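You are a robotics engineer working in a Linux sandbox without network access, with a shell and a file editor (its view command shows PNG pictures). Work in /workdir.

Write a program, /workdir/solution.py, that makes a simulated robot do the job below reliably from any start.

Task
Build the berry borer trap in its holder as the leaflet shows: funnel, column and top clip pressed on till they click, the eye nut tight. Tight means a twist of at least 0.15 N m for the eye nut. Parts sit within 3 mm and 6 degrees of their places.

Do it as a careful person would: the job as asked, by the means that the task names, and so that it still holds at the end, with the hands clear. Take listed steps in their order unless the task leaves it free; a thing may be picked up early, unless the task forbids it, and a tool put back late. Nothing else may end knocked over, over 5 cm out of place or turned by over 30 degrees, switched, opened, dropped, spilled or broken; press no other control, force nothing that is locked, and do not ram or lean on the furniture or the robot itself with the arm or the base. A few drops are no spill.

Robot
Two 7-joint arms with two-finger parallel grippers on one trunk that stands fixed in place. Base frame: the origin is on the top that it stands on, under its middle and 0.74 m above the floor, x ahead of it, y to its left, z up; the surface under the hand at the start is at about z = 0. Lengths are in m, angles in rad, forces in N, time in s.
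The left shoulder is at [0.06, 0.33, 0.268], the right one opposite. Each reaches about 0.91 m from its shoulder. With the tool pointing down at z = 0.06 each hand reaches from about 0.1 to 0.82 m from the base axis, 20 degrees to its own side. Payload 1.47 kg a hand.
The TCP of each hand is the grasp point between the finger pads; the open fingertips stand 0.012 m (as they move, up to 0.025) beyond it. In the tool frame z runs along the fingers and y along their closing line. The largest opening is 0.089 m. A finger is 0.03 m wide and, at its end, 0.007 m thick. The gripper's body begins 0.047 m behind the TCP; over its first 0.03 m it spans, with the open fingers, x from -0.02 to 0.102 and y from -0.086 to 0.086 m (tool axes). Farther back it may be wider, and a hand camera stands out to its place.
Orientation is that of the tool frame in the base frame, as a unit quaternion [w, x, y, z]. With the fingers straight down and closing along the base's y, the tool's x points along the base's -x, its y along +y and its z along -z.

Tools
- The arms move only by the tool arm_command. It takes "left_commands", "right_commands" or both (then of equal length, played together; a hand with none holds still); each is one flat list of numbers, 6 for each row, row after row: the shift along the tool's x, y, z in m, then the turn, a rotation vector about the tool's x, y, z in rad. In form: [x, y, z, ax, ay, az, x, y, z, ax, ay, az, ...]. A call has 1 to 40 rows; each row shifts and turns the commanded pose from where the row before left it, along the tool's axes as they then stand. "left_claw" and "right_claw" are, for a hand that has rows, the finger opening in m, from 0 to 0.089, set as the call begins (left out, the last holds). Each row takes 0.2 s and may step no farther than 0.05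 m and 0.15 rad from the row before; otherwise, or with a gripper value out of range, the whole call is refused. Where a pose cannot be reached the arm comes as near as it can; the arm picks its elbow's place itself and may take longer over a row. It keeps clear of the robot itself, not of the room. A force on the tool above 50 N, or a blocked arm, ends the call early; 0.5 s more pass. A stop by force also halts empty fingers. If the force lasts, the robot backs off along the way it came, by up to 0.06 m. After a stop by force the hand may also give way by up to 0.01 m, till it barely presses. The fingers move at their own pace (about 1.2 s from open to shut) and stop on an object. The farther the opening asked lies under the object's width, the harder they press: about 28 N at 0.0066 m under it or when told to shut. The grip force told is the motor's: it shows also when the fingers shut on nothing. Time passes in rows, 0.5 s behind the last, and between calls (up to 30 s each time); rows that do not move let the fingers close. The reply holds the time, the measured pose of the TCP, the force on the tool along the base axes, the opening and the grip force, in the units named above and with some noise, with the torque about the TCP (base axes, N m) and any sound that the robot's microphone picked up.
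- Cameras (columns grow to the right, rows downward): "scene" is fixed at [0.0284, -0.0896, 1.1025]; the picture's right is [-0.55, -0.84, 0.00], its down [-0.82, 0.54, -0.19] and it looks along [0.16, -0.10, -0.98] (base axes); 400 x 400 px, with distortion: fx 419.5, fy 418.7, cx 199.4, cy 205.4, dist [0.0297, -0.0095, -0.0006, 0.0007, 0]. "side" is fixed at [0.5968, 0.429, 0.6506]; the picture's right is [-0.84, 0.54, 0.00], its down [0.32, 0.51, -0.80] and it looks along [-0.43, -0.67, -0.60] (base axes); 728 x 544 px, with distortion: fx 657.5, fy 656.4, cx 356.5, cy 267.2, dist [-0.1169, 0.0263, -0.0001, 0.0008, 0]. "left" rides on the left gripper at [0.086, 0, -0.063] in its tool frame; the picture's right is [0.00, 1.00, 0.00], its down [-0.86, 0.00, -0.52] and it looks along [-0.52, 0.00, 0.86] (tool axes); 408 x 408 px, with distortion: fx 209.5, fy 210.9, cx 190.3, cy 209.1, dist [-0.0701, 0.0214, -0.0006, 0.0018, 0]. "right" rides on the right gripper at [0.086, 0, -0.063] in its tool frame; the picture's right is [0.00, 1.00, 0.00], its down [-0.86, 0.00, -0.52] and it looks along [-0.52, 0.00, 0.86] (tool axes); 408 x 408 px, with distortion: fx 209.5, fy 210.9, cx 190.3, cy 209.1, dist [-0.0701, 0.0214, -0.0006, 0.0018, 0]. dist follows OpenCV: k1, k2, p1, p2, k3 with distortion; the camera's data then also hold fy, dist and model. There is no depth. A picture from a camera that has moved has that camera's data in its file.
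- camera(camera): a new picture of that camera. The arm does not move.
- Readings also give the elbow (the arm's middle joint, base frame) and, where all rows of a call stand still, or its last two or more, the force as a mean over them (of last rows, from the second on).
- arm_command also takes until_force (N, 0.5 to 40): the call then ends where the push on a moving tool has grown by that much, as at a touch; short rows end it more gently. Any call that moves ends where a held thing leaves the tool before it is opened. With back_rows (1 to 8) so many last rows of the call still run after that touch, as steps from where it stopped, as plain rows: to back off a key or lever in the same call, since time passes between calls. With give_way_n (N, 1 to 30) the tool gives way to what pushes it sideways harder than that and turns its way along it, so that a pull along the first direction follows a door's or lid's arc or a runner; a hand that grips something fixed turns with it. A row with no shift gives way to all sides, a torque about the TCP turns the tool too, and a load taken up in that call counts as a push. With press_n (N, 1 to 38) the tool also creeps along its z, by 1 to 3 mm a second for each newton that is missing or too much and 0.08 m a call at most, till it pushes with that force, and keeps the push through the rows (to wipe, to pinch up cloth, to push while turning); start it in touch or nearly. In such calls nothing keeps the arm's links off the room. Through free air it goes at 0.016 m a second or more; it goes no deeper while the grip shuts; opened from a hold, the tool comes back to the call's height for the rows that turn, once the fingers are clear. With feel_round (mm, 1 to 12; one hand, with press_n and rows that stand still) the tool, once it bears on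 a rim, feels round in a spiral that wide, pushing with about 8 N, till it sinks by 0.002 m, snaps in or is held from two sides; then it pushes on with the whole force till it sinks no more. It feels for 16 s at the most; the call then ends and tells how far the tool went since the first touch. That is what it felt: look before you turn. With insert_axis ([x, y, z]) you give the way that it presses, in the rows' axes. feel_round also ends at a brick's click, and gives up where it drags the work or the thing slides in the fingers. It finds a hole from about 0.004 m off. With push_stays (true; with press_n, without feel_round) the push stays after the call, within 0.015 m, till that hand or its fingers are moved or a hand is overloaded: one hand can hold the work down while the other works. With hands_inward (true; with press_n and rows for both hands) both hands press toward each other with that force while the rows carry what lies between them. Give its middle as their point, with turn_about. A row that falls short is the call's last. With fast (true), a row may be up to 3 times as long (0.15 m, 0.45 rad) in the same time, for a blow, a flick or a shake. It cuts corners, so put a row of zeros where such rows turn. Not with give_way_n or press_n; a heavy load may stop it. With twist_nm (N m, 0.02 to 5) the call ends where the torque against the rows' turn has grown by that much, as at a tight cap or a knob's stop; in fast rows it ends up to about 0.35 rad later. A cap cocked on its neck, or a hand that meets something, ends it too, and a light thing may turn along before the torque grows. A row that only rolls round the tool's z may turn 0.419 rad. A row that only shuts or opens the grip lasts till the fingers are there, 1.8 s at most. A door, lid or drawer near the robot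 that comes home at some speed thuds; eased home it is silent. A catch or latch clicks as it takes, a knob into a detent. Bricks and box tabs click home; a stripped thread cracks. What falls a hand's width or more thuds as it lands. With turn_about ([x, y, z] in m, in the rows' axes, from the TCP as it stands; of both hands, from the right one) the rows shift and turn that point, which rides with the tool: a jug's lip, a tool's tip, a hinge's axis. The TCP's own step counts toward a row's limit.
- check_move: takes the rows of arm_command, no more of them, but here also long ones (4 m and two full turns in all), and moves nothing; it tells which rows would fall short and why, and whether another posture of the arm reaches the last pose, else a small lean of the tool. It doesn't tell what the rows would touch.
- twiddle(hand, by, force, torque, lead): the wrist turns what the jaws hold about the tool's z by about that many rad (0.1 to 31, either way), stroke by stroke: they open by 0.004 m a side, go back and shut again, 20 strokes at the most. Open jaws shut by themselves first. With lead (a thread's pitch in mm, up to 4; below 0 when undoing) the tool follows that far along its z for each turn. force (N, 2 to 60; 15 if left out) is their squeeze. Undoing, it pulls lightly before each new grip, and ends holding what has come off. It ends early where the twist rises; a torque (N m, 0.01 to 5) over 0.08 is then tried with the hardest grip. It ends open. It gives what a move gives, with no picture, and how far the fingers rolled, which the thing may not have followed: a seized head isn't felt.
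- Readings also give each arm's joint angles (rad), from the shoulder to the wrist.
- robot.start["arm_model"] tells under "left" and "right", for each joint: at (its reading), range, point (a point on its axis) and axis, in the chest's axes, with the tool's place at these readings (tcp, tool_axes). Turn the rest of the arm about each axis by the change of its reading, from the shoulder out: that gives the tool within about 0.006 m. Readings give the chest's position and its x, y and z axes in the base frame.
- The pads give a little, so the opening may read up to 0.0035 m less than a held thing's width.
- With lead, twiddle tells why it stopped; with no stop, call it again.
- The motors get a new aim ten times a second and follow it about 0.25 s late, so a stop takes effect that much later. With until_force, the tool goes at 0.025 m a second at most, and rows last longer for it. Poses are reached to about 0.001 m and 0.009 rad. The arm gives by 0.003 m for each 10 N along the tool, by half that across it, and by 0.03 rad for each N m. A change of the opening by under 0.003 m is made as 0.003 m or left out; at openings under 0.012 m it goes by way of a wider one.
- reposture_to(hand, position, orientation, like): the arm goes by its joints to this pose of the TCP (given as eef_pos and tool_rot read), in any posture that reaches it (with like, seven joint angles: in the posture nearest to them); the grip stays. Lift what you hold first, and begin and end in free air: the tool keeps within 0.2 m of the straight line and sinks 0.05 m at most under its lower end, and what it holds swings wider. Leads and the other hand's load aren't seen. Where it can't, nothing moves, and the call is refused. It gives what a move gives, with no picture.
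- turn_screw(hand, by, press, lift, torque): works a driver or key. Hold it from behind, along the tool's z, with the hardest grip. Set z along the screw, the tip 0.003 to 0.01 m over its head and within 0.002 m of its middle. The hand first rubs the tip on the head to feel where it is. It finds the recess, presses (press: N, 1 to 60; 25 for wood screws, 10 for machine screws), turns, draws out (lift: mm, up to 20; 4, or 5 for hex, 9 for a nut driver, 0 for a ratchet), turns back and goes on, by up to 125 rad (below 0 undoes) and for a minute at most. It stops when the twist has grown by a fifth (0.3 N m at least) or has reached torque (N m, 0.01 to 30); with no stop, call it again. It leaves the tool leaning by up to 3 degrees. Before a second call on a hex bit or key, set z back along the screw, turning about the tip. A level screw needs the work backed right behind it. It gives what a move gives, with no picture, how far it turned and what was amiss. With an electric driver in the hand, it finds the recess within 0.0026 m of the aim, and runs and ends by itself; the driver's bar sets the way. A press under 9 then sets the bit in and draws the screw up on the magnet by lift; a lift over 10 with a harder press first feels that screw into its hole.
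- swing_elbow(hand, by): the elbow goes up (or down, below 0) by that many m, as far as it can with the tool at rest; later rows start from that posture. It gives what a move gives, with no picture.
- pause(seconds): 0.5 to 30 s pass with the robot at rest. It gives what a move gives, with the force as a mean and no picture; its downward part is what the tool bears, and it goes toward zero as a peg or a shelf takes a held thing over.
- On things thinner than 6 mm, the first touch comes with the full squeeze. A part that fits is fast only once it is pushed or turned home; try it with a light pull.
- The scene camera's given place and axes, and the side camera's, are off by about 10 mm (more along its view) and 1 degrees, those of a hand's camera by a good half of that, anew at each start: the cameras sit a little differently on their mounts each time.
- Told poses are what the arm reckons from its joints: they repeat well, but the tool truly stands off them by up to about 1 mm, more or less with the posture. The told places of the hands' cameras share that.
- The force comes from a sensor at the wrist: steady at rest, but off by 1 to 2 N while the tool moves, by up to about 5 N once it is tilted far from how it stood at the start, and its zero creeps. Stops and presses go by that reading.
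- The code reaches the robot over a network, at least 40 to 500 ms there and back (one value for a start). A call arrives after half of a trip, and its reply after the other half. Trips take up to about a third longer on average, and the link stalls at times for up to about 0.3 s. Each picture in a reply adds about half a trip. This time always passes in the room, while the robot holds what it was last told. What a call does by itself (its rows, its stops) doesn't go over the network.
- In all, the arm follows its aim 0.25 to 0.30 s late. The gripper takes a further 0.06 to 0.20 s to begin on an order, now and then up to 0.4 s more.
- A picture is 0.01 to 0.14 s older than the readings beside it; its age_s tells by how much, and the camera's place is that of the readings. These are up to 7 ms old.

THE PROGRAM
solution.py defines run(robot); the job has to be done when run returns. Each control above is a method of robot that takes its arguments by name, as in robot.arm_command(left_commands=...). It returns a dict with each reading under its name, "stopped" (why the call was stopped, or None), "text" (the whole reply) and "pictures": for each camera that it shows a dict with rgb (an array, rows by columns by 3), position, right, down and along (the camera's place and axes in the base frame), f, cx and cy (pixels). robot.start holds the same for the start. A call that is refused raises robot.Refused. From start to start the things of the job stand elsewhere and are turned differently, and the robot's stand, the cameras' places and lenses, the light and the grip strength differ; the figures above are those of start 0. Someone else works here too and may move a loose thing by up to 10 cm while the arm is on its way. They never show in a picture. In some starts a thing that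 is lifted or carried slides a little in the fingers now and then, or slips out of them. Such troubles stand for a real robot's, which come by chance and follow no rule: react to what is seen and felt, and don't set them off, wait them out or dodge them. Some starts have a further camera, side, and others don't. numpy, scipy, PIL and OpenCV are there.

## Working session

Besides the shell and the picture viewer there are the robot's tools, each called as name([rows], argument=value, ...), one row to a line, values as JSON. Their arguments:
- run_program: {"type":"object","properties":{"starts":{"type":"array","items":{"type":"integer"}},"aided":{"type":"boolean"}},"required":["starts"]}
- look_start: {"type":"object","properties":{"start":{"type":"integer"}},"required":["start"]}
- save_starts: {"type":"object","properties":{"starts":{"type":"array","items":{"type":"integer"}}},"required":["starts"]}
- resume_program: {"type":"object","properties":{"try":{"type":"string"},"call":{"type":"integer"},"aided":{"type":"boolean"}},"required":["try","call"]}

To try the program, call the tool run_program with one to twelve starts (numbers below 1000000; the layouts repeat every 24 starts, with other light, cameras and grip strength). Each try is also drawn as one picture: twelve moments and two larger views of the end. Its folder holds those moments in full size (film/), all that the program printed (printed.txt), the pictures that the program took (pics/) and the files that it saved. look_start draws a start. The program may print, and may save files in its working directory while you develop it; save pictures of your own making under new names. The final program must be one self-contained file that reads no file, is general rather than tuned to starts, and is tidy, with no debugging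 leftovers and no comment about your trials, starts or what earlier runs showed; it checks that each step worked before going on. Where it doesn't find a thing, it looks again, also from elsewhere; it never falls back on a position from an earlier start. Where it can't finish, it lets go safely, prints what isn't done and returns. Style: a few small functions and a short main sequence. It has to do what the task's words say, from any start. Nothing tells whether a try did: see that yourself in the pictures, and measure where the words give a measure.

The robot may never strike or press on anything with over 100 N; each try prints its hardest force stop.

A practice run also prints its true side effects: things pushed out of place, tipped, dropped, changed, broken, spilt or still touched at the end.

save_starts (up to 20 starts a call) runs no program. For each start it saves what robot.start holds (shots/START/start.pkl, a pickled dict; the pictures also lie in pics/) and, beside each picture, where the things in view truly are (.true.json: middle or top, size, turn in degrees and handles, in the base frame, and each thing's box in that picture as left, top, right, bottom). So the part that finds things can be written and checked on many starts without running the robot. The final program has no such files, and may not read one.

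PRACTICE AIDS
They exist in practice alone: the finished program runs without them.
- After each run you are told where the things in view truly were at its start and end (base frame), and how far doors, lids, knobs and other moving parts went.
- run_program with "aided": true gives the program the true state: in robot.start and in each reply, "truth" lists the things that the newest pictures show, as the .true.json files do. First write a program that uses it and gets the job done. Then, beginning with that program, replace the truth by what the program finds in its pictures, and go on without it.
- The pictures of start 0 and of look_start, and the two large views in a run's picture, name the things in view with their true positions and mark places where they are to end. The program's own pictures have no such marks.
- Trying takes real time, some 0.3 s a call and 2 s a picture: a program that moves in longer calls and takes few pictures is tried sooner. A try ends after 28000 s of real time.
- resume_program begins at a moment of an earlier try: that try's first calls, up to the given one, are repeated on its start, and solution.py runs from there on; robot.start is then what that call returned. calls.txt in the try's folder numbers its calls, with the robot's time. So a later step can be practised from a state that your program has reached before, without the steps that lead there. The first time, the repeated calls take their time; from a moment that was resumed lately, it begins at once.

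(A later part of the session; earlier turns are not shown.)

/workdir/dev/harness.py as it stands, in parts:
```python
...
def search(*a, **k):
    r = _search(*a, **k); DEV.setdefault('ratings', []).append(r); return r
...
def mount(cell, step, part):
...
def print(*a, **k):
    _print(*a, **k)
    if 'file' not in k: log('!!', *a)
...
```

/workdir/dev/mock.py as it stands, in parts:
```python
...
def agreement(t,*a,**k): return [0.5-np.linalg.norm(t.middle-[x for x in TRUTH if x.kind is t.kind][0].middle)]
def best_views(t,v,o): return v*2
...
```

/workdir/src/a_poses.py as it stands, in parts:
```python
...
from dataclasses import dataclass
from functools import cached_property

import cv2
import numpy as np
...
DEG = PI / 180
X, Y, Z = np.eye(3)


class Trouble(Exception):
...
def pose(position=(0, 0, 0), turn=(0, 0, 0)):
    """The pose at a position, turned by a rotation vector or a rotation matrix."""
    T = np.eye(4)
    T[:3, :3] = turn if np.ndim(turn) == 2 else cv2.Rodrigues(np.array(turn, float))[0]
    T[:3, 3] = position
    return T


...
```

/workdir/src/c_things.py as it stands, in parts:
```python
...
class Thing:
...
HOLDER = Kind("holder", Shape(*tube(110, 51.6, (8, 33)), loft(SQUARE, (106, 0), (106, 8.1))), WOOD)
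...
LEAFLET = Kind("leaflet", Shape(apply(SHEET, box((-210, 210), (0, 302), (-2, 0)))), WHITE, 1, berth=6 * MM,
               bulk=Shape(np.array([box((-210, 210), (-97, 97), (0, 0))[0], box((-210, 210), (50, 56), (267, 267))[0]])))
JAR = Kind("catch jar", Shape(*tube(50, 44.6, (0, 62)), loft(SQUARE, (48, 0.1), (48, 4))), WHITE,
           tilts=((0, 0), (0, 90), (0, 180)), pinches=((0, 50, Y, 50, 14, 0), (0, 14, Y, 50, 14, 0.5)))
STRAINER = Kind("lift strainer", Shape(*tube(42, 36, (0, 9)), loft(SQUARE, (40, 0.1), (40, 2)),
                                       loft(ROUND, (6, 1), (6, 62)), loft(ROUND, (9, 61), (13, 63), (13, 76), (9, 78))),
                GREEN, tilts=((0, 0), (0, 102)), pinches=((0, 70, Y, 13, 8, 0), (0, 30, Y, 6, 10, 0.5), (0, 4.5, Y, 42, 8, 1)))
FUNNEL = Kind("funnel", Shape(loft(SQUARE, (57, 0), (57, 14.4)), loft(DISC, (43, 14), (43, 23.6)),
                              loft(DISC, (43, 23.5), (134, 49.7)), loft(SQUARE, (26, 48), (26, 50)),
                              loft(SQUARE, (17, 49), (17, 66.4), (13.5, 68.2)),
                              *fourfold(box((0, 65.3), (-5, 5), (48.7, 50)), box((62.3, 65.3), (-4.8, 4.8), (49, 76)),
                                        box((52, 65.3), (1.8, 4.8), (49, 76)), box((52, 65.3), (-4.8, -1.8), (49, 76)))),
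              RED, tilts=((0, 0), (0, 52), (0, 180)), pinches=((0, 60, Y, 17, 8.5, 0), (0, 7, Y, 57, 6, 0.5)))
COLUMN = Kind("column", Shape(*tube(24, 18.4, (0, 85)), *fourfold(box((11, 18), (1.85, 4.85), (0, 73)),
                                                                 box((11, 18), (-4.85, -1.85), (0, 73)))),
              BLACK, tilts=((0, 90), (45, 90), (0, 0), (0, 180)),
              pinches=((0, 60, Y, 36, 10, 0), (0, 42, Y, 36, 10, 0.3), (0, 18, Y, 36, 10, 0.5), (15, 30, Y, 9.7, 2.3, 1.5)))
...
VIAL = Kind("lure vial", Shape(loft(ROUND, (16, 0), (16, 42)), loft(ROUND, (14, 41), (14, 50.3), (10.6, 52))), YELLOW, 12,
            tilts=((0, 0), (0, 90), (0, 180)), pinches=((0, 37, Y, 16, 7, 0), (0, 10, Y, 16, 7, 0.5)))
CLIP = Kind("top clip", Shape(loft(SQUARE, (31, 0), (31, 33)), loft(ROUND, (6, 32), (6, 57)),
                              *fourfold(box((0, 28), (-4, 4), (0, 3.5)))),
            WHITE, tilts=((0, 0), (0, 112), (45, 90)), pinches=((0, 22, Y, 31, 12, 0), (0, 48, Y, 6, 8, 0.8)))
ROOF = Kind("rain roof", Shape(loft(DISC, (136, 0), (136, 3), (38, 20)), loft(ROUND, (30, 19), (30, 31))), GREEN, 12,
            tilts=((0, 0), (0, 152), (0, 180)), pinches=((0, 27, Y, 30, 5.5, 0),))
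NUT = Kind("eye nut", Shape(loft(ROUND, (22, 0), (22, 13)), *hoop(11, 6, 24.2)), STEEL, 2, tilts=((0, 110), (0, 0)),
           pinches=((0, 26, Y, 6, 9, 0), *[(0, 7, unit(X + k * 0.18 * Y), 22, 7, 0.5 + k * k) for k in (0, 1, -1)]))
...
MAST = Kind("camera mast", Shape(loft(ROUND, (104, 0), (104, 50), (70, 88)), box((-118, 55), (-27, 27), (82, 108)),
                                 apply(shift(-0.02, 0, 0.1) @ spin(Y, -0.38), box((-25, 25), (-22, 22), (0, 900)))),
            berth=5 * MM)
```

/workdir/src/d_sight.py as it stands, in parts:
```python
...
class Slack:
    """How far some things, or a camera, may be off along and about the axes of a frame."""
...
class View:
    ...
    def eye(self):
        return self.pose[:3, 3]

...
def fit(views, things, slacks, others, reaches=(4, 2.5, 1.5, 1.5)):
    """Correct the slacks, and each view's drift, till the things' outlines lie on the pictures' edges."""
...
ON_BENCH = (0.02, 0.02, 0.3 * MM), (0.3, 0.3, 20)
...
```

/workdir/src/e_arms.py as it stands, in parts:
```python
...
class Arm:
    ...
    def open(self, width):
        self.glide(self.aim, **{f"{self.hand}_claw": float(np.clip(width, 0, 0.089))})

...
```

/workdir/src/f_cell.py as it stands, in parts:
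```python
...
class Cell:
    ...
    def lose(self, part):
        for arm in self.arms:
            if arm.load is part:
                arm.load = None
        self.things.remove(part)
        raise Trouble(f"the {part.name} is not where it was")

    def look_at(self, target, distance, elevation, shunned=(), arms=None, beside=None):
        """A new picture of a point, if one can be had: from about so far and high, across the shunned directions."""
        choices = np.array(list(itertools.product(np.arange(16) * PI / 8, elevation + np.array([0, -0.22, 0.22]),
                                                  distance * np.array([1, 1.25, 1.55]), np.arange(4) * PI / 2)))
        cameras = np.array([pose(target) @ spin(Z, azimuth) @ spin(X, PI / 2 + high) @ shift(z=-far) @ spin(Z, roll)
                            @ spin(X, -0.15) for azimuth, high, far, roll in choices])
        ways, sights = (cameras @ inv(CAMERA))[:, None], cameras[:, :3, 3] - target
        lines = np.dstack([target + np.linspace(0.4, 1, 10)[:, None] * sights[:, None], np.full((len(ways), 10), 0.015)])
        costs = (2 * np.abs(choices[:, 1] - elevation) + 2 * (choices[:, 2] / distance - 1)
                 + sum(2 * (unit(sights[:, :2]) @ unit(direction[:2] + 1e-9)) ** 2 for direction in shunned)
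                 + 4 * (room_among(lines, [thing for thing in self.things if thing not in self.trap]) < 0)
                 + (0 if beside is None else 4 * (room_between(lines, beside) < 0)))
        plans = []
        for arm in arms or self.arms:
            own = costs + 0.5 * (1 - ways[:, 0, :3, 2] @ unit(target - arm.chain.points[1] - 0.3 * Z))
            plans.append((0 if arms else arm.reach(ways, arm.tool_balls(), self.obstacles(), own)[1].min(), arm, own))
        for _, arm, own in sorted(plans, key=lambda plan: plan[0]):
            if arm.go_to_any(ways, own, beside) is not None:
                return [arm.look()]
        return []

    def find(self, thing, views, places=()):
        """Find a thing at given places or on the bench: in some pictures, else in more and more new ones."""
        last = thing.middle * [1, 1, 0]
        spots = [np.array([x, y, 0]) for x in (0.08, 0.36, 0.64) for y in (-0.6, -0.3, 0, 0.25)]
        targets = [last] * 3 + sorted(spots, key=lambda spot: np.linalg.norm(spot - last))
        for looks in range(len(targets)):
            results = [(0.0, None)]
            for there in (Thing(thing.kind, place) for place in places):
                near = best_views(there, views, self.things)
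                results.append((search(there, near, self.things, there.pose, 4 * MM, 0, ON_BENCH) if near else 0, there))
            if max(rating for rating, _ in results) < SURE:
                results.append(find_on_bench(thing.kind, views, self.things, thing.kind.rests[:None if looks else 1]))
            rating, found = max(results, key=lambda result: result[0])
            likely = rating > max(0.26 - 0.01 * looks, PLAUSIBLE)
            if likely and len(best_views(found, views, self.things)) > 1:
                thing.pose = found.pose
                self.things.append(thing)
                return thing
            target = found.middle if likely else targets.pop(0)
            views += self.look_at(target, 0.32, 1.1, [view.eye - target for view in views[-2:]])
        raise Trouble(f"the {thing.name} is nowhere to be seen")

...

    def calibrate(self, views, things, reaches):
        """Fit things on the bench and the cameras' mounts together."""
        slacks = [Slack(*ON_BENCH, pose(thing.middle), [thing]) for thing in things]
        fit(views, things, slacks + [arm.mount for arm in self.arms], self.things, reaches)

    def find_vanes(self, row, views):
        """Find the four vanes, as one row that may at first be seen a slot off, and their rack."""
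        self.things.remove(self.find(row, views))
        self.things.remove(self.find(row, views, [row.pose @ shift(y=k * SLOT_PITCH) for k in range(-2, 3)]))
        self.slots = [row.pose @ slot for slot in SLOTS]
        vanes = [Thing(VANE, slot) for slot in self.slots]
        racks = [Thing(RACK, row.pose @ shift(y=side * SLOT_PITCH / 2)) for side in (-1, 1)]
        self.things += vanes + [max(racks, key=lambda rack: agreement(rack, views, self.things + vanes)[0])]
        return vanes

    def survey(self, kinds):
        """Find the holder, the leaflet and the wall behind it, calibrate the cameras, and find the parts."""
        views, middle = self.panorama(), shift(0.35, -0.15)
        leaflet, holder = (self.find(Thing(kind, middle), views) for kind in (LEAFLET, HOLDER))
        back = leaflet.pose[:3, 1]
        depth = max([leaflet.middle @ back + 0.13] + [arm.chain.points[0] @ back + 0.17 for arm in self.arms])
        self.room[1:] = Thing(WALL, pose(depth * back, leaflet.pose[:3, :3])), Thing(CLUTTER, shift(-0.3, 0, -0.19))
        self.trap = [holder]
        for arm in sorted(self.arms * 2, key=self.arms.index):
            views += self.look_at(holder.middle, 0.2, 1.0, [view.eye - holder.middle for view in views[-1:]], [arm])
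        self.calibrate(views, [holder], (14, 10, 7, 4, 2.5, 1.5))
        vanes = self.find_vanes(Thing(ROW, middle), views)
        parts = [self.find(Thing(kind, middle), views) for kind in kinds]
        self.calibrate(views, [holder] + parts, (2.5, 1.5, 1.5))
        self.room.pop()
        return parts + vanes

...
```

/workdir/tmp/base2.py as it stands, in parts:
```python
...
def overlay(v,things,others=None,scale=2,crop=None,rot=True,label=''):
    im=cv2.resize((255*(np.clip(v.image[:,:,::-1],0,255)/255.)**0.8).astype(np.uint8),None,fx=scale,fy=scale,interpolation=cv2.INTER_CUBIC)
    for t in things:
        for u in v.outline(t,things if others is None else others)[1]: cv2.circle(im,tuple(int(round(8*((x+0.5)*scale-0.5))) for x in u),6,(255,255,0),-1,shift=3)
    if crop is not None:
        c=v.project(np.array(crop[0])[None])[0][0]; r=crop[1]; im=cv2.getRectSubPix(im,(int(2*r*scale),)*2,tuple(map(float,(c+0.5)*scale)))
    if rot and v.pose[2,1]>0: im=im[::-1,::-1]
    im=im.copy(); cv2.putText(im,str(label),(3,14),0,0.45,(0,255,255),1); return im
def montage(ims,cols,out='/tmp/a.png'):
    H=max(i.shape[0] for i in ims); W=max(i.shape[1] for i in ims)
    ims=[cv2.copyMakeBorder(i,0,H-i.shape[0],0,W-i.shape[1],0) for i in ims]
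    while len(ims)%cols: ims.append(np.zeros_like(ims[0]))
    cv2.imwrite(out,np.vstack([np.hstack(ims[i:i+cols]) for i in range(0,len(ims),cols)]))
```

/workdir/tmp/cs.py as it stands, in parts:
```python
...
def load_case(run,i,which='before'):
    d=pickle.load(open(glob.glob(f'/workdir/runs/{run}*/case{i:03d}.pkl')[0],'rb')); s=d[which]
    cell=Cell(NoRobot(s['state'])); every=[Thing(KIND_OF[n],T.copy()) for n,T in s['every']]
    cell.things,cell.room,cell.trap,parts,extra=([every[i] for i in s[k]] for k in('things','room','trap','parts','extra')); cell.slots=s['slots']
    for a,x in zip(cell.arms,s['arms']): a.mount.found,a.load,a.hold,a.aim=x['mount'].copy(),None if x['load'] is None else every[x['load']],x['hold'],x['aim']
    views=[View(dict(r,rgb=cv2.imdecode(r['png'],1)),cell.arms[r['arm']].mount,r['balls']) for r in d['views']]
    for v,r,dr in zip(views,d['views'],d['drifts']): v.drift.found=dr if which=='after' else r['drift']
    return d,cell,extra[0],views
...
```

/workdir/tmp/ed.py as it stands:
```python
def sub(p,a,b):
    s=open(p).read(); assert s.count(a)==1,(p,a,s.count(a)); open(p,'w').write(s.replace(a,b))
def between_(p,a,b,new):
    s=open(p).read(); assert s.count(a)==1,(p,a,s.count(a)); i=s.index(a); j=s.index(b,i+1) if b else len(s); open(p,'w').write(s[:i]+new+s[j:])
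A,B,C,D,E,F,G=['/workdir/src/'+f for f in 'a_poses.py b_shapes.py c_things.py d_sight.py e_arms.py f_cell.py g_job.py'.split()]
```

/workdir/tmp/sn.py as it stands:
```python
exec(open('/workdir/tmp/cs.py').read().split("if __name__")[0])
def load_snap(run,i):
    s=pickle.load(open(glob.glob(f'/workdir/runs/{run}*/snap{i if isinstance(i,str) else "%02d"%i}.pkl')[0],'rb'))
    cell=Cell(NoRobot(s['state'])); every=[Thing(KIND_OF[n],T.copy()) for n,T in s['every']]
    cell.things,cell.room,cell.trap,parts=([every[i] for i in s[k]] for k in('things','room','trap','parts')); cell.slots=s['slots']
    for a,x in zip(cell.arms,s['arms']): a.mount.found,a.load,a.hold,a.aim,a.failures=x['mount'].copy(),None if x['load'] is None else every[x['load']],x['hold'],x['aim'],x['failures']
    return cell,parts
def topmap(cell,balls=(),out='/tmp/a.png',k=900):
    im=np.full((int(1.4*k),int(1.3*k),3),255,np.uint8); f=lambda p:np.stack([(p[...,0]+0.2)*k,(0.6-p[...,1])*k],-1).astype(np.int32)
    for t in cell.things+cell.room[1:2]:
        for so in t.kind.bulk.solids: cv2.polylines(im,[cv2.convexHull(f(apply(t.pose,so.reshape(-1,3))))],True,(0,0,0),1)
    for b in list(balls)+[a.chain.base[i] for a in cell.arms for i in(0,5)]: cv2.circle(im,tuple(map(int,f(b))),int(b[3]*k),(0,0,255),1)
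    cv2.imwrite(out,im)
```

View /tmp/a.png

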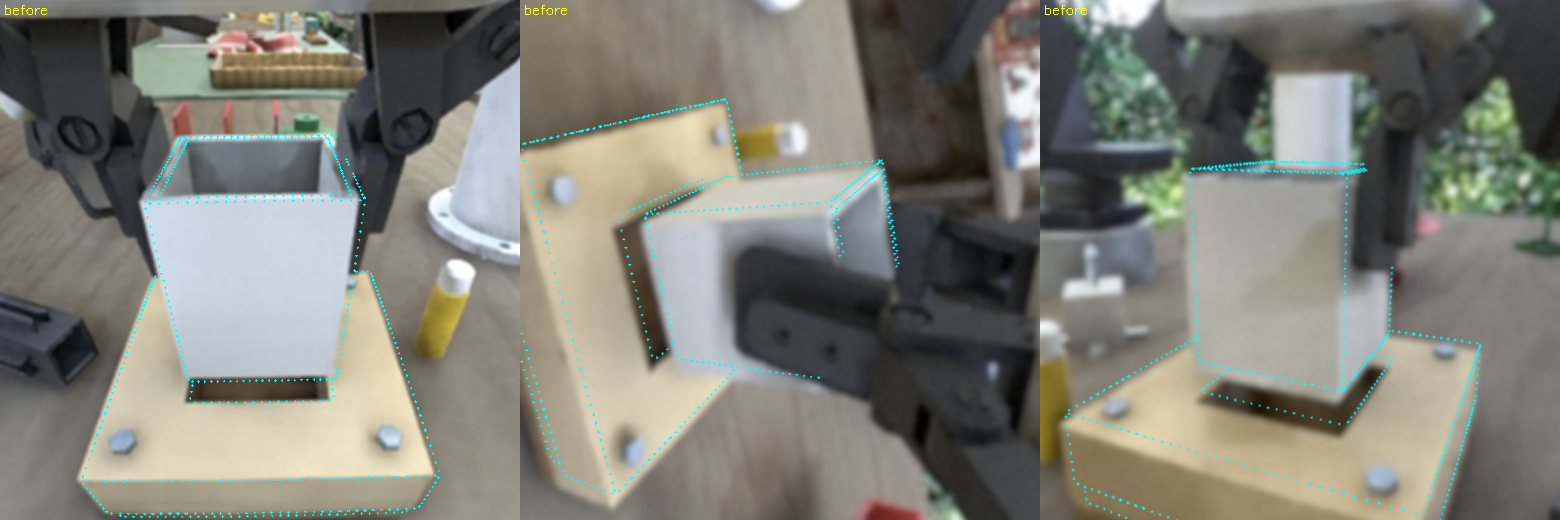

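```bash
cd /workdir && export OMP_NUM_THREADS=1 OPENBLAS_NUM_THREADS=1 && cat > tmp/t.py <<'E'
exec(open('/workdir/tmp/sn.py').read())
def show(cell): return [(a.mount.found * a.mount.spread * [1e3, 1e3, 1e3, 57, 57, 57]).round(1).tolist() for a in cell.arms], (cell.trap[0].pose[:3,3]*1e3).round(1)
for run in ['026_start0','026_start1','026_start2','026_start5','026_start6','026_start8']:
    d,cell,holder,views=load_case(run,0,'after')
    print(run,len(views),show(cell))
    print('   drift',np.array([np.linalg.norm(v.drift.found) for v in views]).round(1))
    if run=='026_start6': montage([overlay(v,[t for t in cell.things if t.kind not in (MAST,)],scale=1,label=i) for i,v in enumerate(views)],4)
    parts=[t for t in cell.things if t.kind in (FUNNEL, ROOF, JAR, COLUMN, CLIP, STRAINER, VIAL, NUT)]
    for k in range(3):
        cell.calibrate(views,[holder]+parts,(4,2.5,1.5,1.5)); print('   again',show(cell))
E
python3 tmp/t.py; grep -h -i "holder" runs/026_start6/*.txt | head -5 | cut -c1-300; ls runs/026_start6 | head -5;  ls runs/026_start6 | tail -22
```

```text
026_start0 12 ([[2.5, -0.8, -2.2, 0.3, -0.2, -0.2], [1.0, 2.8, 16.1, -0.3, 0.7, 0.5]], array([ 280.5, -215.3,    0.4]))
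   drift [0.9 0.5 1.  0.5 0.3 0.5 0.4 0.7 1.1 1.3 0.6 0.6]
   again ([[2.5, -0.7, -2.2, 0.3, -0.2, -0.2], [0.9, 2.9, 16.1, -0.3, 0.7, 0.5]], array([ 280.4, -215.3,    0.5]))
   again ([[2.5, -0.7, -2.3, 0.3, -0.2, -0.2], [0.9, 3.0, 16.1, -0.3, 0.7, 0.5]], array([ 280.4, -215.4,    0.6]))
   again ([[2.5, -0.7, -2.3, 0.3, -0.2, -0.2], [0.9, 3.0, 16.1, -0.3, 0.7, 0.5]], array([ 280.4, -215.4,    0.6]))
026_start1 12 ([[0.4, -3.2, -3.9, -0.0, 0.0, 0.0], [-3.6, 0.7, -1.5, 0.1, 0.4, 0.3]], array([307.4, -36.4,   0.6]))
   drift [0.6 0.5 0.9 0.6 0.6 0.6 0.5 0.5 0.8 0.3 0.7 0.5]
   again ([[0.4, -3.1, -4.0, -0.0, 0.0, 0.0], [-3.6, 0.8, -1.5, 0.1, 0.4, 0.3]], array([307.4, -36.4,   0.7]))
   again ([[0.3, -3.1, -4.1, -0.0, 0.0, 0.0], [-3.6, 0.8, -1.6, 0.1, 0.4, 0.3]], array([307.3, -36.4,   0.7]))
   again ([[0.3, -3.1, -4.1, -0.0, 0.0, 0.0], [-3.6, 0.8, -1.6, 0.1, 0.4, 0.3]], array([307.3, -36.4,   0.7]))
026_start2 12 ([[1.6, -0.9, 7.9, -0.1, 0.1, -0.0], [1.3, 1.5, 7.2, -0.0, 0.3, 0.1]], array([ 287.5, -238.8,    0.3]))
   drift [1.  0.3 0.8 0.3 0.5 0.4 0.9 0.7 0.8 1.3 0.7 0.5]
   again ([[1.6, -0.9, 7.9, -0.1, 0.1, -0.0], [1.3, 1.5, 7.1, -0.0, 0.3, 0.1]], array([ 287.5, -238.9,    0.4]))
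   again ([[1.6, -0.9, 7.8, -0.1, 0.1, -0.0], [1.4, 1.5, 7.1, -0.0, 0.3, 0.1]], array([ 287.5, -238.9,    0.5]))
   again ([[1.6, -0.9, 7.8, -0.1, 0.1, -0.0], [1.3, 1.5, 7.1, -0.1, 0.3, 0.1]], array([ 287.4, -238.8,    0.5]))
026_start5 14 ([[-4.2, 3.0, -3.5, -0.2, -0.5, 0.2], [-2.0, -1.6, -0.2, -0.4, -0.2, -0.1]], array([ 297.8, -253.4,    0.6]))
   drift [1.7 0.7 2.7 0.2 0.9 0.5 1.  0.5 1.9 1.8 0.9 0.4 0.6 0.6]
   again ([[-2.9, 5.2, -2.1, -0.1, -0.5, 0.2], [-2.0, -1.5, -0.5, -0.4, -0.2, -0.2]], array([ 298.3, -253.8,    0.8]))
   again ([[-2.2, 6.6, -0.5, -0.0, -0.5, 0.2], [-2.2, -1.4, -0.4, -0.4, -0.1, -0.2]], array([ 298.3, -253.6,    0.8]))
   again ([[-2.3, 7.0, 0.2, -0.1, -0.5, 0.1], [-2.3, -1.3, -0.4, -0.4, -0.1, -0.3]], array([ 298.1, -253.4,    0.8]))
026_start6 12 ([[-4.3, -4.6, -6.0, 0.5, 0.1, 0.9], [-2.0, 1.0, 1.1, -0.9, -0.0, 0.1]], array([ 259.6, -164.4,    0.7]))
   drift [0.6 0.8 0.8 1.3 0.7 1.4 0.4 1.5 1.3 0.8 1.9 2.4]
   again ([[-4.5, -4.7, -5.8, 0.5, 0.1, 0.9], [-2.6, 1.1, 1.7, -0.9, 0.1, 0.1]], array([ 260.1, -164.5,    0.7]))
   again ([[-4.8, -4.4, -5.8, 0.5, 0.1, 0.9], [-2.8, 2.8, 2.3, -0.7, 0.1, 0.1]], array([ 260.6, -164.7,    0.8]))
   again ([[-4.8, -4.3, -5.9, 0.5, 0.1, 0.9], [-3.1, 3.2, 2.8, -0.6, 0.1, 0.1]], array([ 260.6, -164.7,    0.8]))
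026_start8 12 ([[-1.2, 2.5, 9.4, 0.3, 0.0, -0.3], [4.0, 1.4, -3.9, -0.2, 0.3, -0.8]], array([ 274.3, -129.6,    0.3]))
   drift [0.6 0.5 0.6 0.4 0.4 0.6 0.2 0.7 0.5 0.7 0.6 0.5]
   again ([[-1.2, 2.6, 9.2, 0.3, -0.0, -0.3], [4.0, 1.6, -4.0, -0.2, 0.3, -0.7]], array([ 274.3, -129.7,    0.4]))
   again ([[-1.2, 2.6, 9.2, 0.3, -0.0, -0.3], [4.0, 1.6, -4.0, -0.2, 0.3, -0.7]], array([ 274.3, -129.7,    0.5]))
   again ([[-1.2, 2.7, 9.1, 0.3, -0.0, -0.3], [4.0, 1.7, -4.0, -0.2, 0.3, -0.7]], array([ 274.3, -129.8,    0.5]))
   FOUND holder at [262.0, -164.0, 16.0] lean 0 best 0.36 of 1 new views 0
calls.txt
case000.pkl
case001.pkl
case002.pkl
case003.pkl
case059.pkl
case060.pkl
case061.pkl
case062.pkl
case063.pkl
case064.pkl
case065.pkl
case066.pkl
case067.pkl
film
film.png
legs.txt
pics
printed.txt
snap00.pkl
snap01.pkl
snap02.pkl
snap03.pkl
snap04.pkl
snapend.pkl
solution.py
trace.txt
```

View /tmp/a.png

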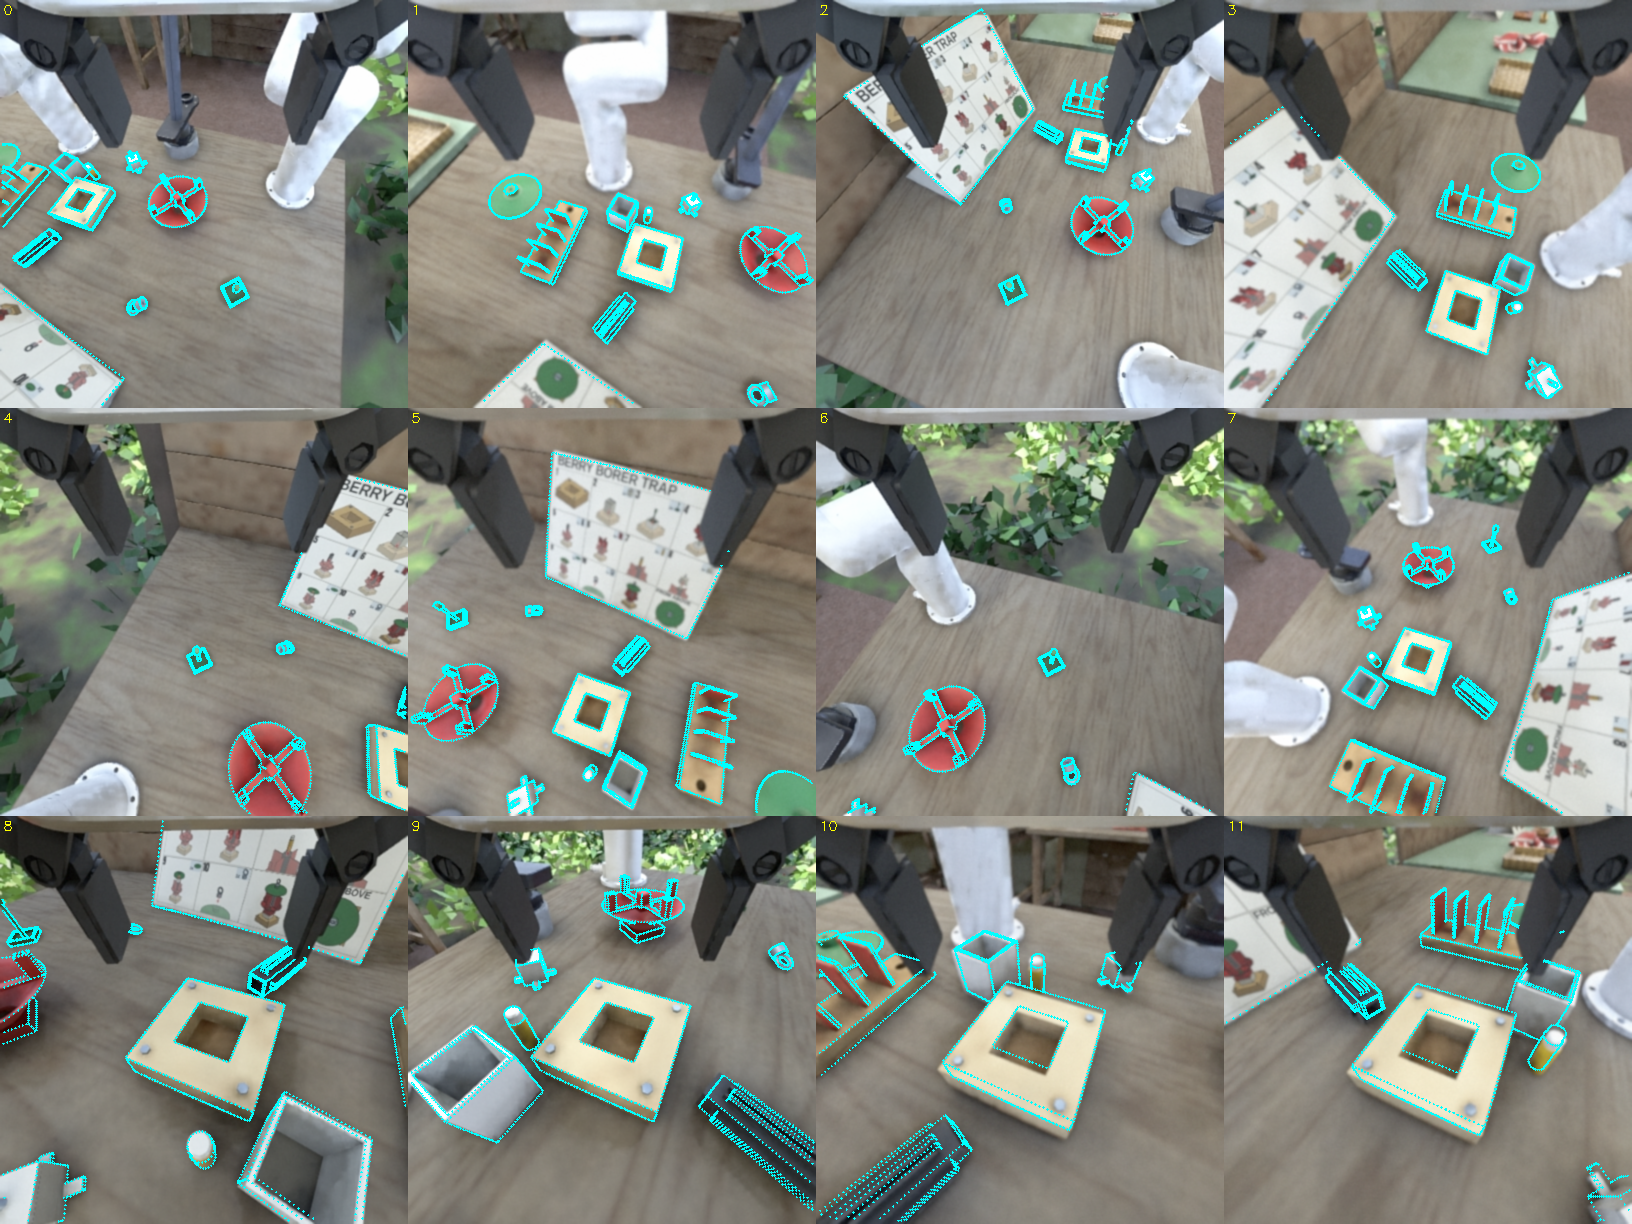

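```bash
cd /workdir; export OMP_NUM_THREADS=1 OPENBLAS_NUM_THREADS=1 && ls runs/*/case000.pkl | wc -l; cat > tmp/t.py <<'E'
exec(open('/workdir/tmp/sn.py').read())
rng=np.random.default_rng(0)
for run in ['026_start0','026_start5','026_start6','026_start8']:
    d,cell,holder,views=load_case(run,0,'after')
    others=[t for t in cell.things if t.kind in (MAST,LEAFLET)]
    for arm in cell.arms:
        own=[v for v in views[:12] if v.mount is arm.mount]
        for reaches in [(14,10,7,4,2.5,1.5),(14,14,10,10,7,7,4,4,2.5,1.5)]:
            res=[]; t=time.time()
            for k in range(16):
                arm.mount.found=rng.normal(size=6)*0.7; seen=Thing(HOLDER,pose(rng.normal(size=3)*[.003,.003,0])@holder.pose)
                for v in own: v.drift.found=np.zeros(6)
                fit(own,[seen],[Slack(*ON_BENCH,pose(seen.middle),[seen]),arm.mount],others,reaches)
                res.append(agreement(seen,own,others)[0])
            print(run,arm.hand,len(reaches),np.sort(res).round(2),f'{(time.time()-t)/16:.2f}s')
E
python3 tmp/t.py
```

```text
11
026_start0 left 6 [0.63 0.63 0.63 0.63 0.63 0.63 0.63 0.63 0.63 0.63 0.63 0.63 0.63 0.63 0.63 0.63] 0.12s
026_start0 left 10 [0.63 0.63 0.63 0.63 0.63 0.63 0.63 0.63 0.63 0.63 0.63 0.63 0.63 0.63 0.63 0.63] 0.19s
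026_start0 right 6 [0.72 0.72 0.72 0.72 0.72 0.72 0.72 0.72 0.72 0.72 0.72 0.72 0.72 0.72 0.72 0.72] 0.13s
026_start0 right 10 [0.72 0.72 0.72 0.72 0.72 0.72 0.72 0.72 0.72 0.72 0.72 0.72 0.72 0.72 0.72 0.72] 0.22s
026_start5 left 6 [0.34 0.5  0.5  0.5  0.5  0.5  0.58 0.58 0.58 0.58 0.58 0.66 0.66 0.66 0.66 0.66] 0.11s
026_start5 left 10 [0.23 0.5  0.58 0.58 0.58 0.58 0.58 0.58 0.58 0.66 0.66 0.66 0.66 0.66 0.66 0.66] 0.17s
026_start5 right 6 [0.71 0.71 0.71 0.71 0.71 0.71 0.71 0.71 0.71 0.71 0.71 0.71 0.71 0.71 0.71 0.71] 0.13s
026_start5 right 10 [0.71 0.71 0.71 0.71 0.71 0.71 0.71 0.71 0.71 0.71 0.71 0.71 0.71 0.71 0.71 0.71] 0.21s
026_start6 left 6 [0.37 0.38 0.46 0.46 0.47 0.47 0.59 0.66 0.66 0.66 0.66 0.66 0.66 0.66 0.66 0.66] 0.12s
026_start6 left 10 [0.47 0.55 0.55 0.66 0.66 0.66 0.66 0.66 0.66 0.66 0.66 0.66 0.66 0.66 0.66 0.66] 0.18s
026_start6 right 6 [0.59 0.59 0.59 0.59 0.59 0.59 0.59 0.59 0.59 0.59 0.59 0.59 0.7  0.7  0.7  0.7 ] 0.12s
026_start6 right 10 [0.59 0.59 0.59 0.59 0.59 0.7  0.7  0.7  0.7  0.7  0.7  0.7  0.7  0.7  0.7  0.7 ] 0.20s
026_start8 left 6 [0.56 0.61 0.62 0.62 0.62 0.62 0.68 0.68 0.68 0.68 0.68 0.68 0.68 0.68 0.68 0.68] 0.12s
026_start8 left 10 [0.68 0.68 0.68 0.68 0.68 0.68 0.68 0.68 0.68 0.68 0.68 0.68 0.68 0.68 0.68 0.68] 0.20s
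026_start8 right 6 [0.59 0.59 0.59 0.69 0.69 0.69 0.69 0.69 0.69 0.69 0.69 0.69 0.69 0.69 0.69 0.69] 0.12s
026_start8 right 10 [0.69 0.69 0.69 0.69 0.69 0.69 0.69 0.69 0.69 0.69 0.69 0.69 0.69 0.69 0.69 0.69] 0.21s
```

```bash
cd /workdir && export OMP_NUM_THREADS=1 OPENBLAS_NUM_THREADS=1 && cat > tmp/e.py <<'E'
exec(open('/workdir/tmp/ed.py').read())
# calibration
between_(F,'    def calibrate(','    def find_vanes','''    def adjust(self, views, things, reaches):
        """Fit things on the bench and the cameras' mounts together."""
        slacks = [Slack(*ON_BENCH, pose(thing.middle), [thing]) for thing in things]
        fit(views, things, slacks + list(dict.fromkeys(view.mount for view in views)), self.things, reaches)

    def calibrate(self, arm, holder, views):
        """Find how a camera sits: add close pictures of the holder to the views, and fit them from many guesses."""
        for _ in range(2):
            views += self.look_at(holder.middle, 0.2, 1.0, [views[-1].eye - holder.middle], [arm])
        own, best = [view for view in views if view.mount is arm.mount], (0, np.zeros(6), holder.pose)
        for holder.pose in [holder.pose] * 16:
            arm.mount.found = best[1] + 0.7 * self.random.normal(size=6)
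            self.adjust(own, [holder], (14, 14, 10, 10, 7, 7, 4, 4, 2.5, 1.5))
            best = max(best, (agreement(holder, own, self.things)[0], arm.mount.found, holder.pose), key=FIRST)
        _, arm.mount.found, holder.pose = best
        for view in own:
            view.drift.found = np.zeros(6)

''')
between_(F,'        for arm in sorted(self.arms * 2','        vanes = self.find_vanes','''        for arm in self.arms:
            self.calibrate(arm, holder, views)
''')
sub(F,'self.calibrate(views, [holder] + parts, (2.5, 1.5, 1.5))','self.adjust(views, [holder] + parts, (2.5, 2.5, 1.5, 1.5))')
sub(A,'from functools import cached_property\n','from functools import cached_property\nfrom operator import itemgetter\n')
sub(A,'X, Y, Z = np.eye(3)\n','X, Y, Z = np.eye(3)\nFIRST = itemgetter(0)\n')
for p in (D,F,G):
    s=open(p).read().replace('key=lambda result: result[0]','key=FIRST').replace('key=lambda plan: plan[0]','key=FIRST'); open(p,'w').write(s)
E
python3 tmp/e.py; cat > tmp/t.py <<'E'
exec(open('/workdir/tmp/sn.py').read())
rng=np.random.default_rng(1)
def show(cell): return [(a.mount.found * a.mount.spread * [1e3, 1e3, 1e3, 57, 57, 57]).round(1).tolist() for a in cell.arms], (cell.trap[0].pose[:3,3]*1e3).round(1)
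for f in sorted(glob.glob('runs/*/case000.pkl')):
    run=f.split('/')[1]
    try: d,cell,holder,views=load_case(run,0,'after')
    except Exception as e: print(run,e); continue
    print(run,'old',show(cell))
    cell.look_at=lambda *a,**k:[]
    holder.pose=pose(rng.normal(size=3)*[.003,.003,0]-[0,0,holder.pose[2,3]])@holder.pose
    for a in cell.arms: cell.calibrate(a,holder,views)
    print('      cal',show(cell))
    parts=[t for t in cell.things if t.kind in (FUNNEL, ROOF, JAR, COLUMN, CLIP, STRAINER, VIAL, NUT)]
    for p in parts: search(p,best_views(p,views,cell.things),cell.things,pose(p.middle),0.006,0,ON_BENCH)
    cell.adjust(views,[holder]+parts,(2.5,2.5,1.5,1.5))
    print('      new',show(cell),max(np.linalg.norm(v.drift.found) for v in views).round(1))
E
python3 tmp/t.py
```

```text
019_start1 old ([[0.4, -3.2, -3.9, -0.0, 0.1, -0.0], [-3.6, 0.5, -1.5, 0.1, 0.3, 0.3]], array([307.4, -36.5,   0.6]))
      cal ([[0.9, -3.8, -3.5, -0.0, 0.0, -0.1], [-3.3, -0.2, -0.9, 0.1, 0.4, 0.2]], array([307. , -37.1,   0. ]))
      new ([[0.4, -3.2, -3.8, -0.0, 0.1, -0.0], [-3.6, 0.4, -1.4, 0.1, 0.4, 0.3]], array([307.4, -36.5,   0.4])) 0.9
020_start1 old ([[0.4, -3.2, -3.8, -0.0, 0.1, -0.0], [-3.6, 0.6, -1.5, 0.1, 0.4, 0.3]], array([307.4, -36.5,   0.6]))
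      cal ([[0.7, -3.6, -3.4, -0.0, 0.1, -0.1], [-3.3, -0.1, -1.0, 0.1, 0.4, 0.2]], array([306.9, -37.1,   0. ]))
      new ([[0.4, -3.3, -3.7, -0.0, 0.1, -0.0], [-3.7, 0.5, -1.4, 0.1, 0.4, 0.3]], array([307.4, -36.5,   0.5])) 0.9
020_start3 old ([[3.4, 1.4, -3.0, -0.4, 0.8, 0.3], [-2.0, -1.1, 3.9, 0.2, 0.1, 0.2]], array([ 319.5, -180.4,    0.5]))
      cal ([[3.1, 1.1, -2.1, -0.4, 0.8, 0.3], [-1.9, -1.6, 4.3, 0.2, 0.1, 0.2]], array([ 319.3, -180.6,    0. ]))
      new ([[3.4, 1.2, -2.8, -0.4, 0.8, 0.3], [-2.0, -1.3, 4.1, 0.2, 0.1, 0.2]], array([ 319.4, -180.3,    0.3])) 0.8
022_start3 old ([[3.5, 1.4, -3.0, -0.4, 0.7, 0.3], [-2.1, -1.0, 3.9, 0.2, 0.1, 0.2]], array([ 319.4, -180.3,    0.5]))
      cal ([[3.3, 1.1, -2.2, -0.4, 0.8, 0.3], [-2.0, -1.6, 4.2, 0.2, 0.1, 0.2]], array([ 319.3, -180.6,    0. ]))
      new ([[3.5, 1.3, -2.9, -0.4, 0.7, 0.3], [-2.0, -1.2, 4.0, 0.2, 0.1, 0.2]], array([ 319.3, -180.3,    0.3])) 0.6
022_start5 old ([[-2.4, 6.8, 0.7, -0.1, -0.5, 0.1], [-2.4, -1.9, -0.1, -0.5, -0.1, -0.3]], array([ 298.1, -253.3,    0.4]))
      cal ([[-2.5, 5.5, 0.6, -0.2, -0.5, -0.0], [-2.6, -2.7, 0.8, -0.5, -0.1, -0.0]], array([ 298.1, -253.4,   -0. ]))
      new ([[-2.4, 6.7, 0.9, -0.1, -0.5, 0.1], [-2.5, -2.0, 0.0, -0.5, -0.1, -0.3]], array([ 298.1, -253.4,    0.3])) 1.3
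026_start0 old ([[2.5, -0.8, -2.2, 0.3, -0.2, -0.2], [1.0, 2.8, 16.1, -0.3, 0.7, 0.5]], array([ 280.5, -215.3,    0.4]))
      cal ([[1.9, -1.5, -2.4, 0.3, -0.1, -0.3], [0.9, 2.3, 16.7, -0.4, 0.7, 0.6]], array([ 280.3, -215.7,    0. ]))
      new ([[2.5, -0.9, -2.1, 0.3, -0.2, -0.2], [0.9, 2.8, 16.2, -0.3, 0.7, 0.5]], array([ 280.4, -215.3,    0.3])) 1.2
026_start1 old ([[0.4, -3.2, -3.9, -0.0, 0.0, 0.0], [-3.6, 0.7, -1.5, 0.1, 0.4, 0.3]], array([307.4, -36.4,   0.6]))
      cal ([[0.6, -3.3, -3.2, 0.0, 0.0, -0.1], [-3.2, 0.1, -1.0, 0.1, 0.3, 0.2]], array([307. , -37.1,   0. ]))
      new ([[0.3, -3.2, -3.9, -0.0, 0.0, 0.0], [-3.6, 0.7, -1.4, 0.1, 0.4, 0.3]], array([307.4, -36.4,   0.5])) 0.8
026_start2 old ([[1.6, -0.9, 7.9, -0.1, 0.1, -0.0], [1.3, 1.5, 7.2, -0.0, 0.3, 0.1]], array([ 287.5, -238.8,    0.3]))
      cal ([[1.2, -1.7, 8.5, -0.2, 0.2, -0.0], [1.3, 0.1, 7.5, -0.2, 0.3, 0.2]], array([ 287.8, -238.8,    0. ]))
      new ([[1.5, -1.0, 8.0, -0.1, 0.1, -0.0], [1.3, 1.3, 7.3, -0.1, 0.3, 0.1]], array([ 287.4, -238.8,    0.2])) 1.0
026_start5 old ([[-4.2, 3.0, -3.5, -0.2, -0.5, 0.2], [-2.0, -1.6, -0.2, -0.4, -0.2, -0.1]], array([ 297.8, -253.4,    0.6]))
      cal ([[-2.1, 6.0, 0.1, -0.1, -0.5, 0.0], [-2.3, -2.5, 0.5, -0.5, -0.2, -0.0]], array([ 298. , -253.2,    0. ]))
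      new ([[-2.3, 6.7, 0.5, -0.1, -0.5, 0.1], [-2.3, -1.7, -0.2, -0.4, -0.1, -0.3]], array([ 298.1, -253.3,    0.3])) 1.3
026_start6 old ([[-4.3, -4.6, -6.0, 0.5, 0.1, 0.9], [-2.0, 1.0, 1.1, -0.9, -0.0, 0.1]], array([ 259.6, -164.4,    0.7]))
      cal ([[-4.6, -4.7, -5.3, 0.5, 0.1, 0.9], [-3.6, 4.1, 5.1, -0.5, 0.1, 0.3]], array([ 260.2, -164.6,    0. ]))
      new ([[-4.3, -4.4, -5.3, 0.5, 0.1, 0.9], [-4.2, 4.4, 4.0, -0.5, 0.2, 0.2]], array([ 260.2, -163.8,    0.4])) 1.1
026_start8 old ([[-1.2, 2.5, 9.4, 0.3, 0.0, -0.3], [4.0, 1.4, -3.9, -0.2, 0.3, -0.8]], array([ 274.3, -129.6,    0.3]))
      cal ([[-1.6, 2.3, 9.7, 0.3, 0.0, -0.3], [4.1, 0.9, -3.7, -0.3, 0.2, -0.5]], array([ 274.7, -129.9,    0. ]))
      new ([[-1.2, 2.5, 9.4, 0.3, 0.0, -0.3], [4.0, 1.4, -3.9, -0.2, 0.3, -0.7]], array([ 274.3, -129.7,    0.3])) 0.7
```

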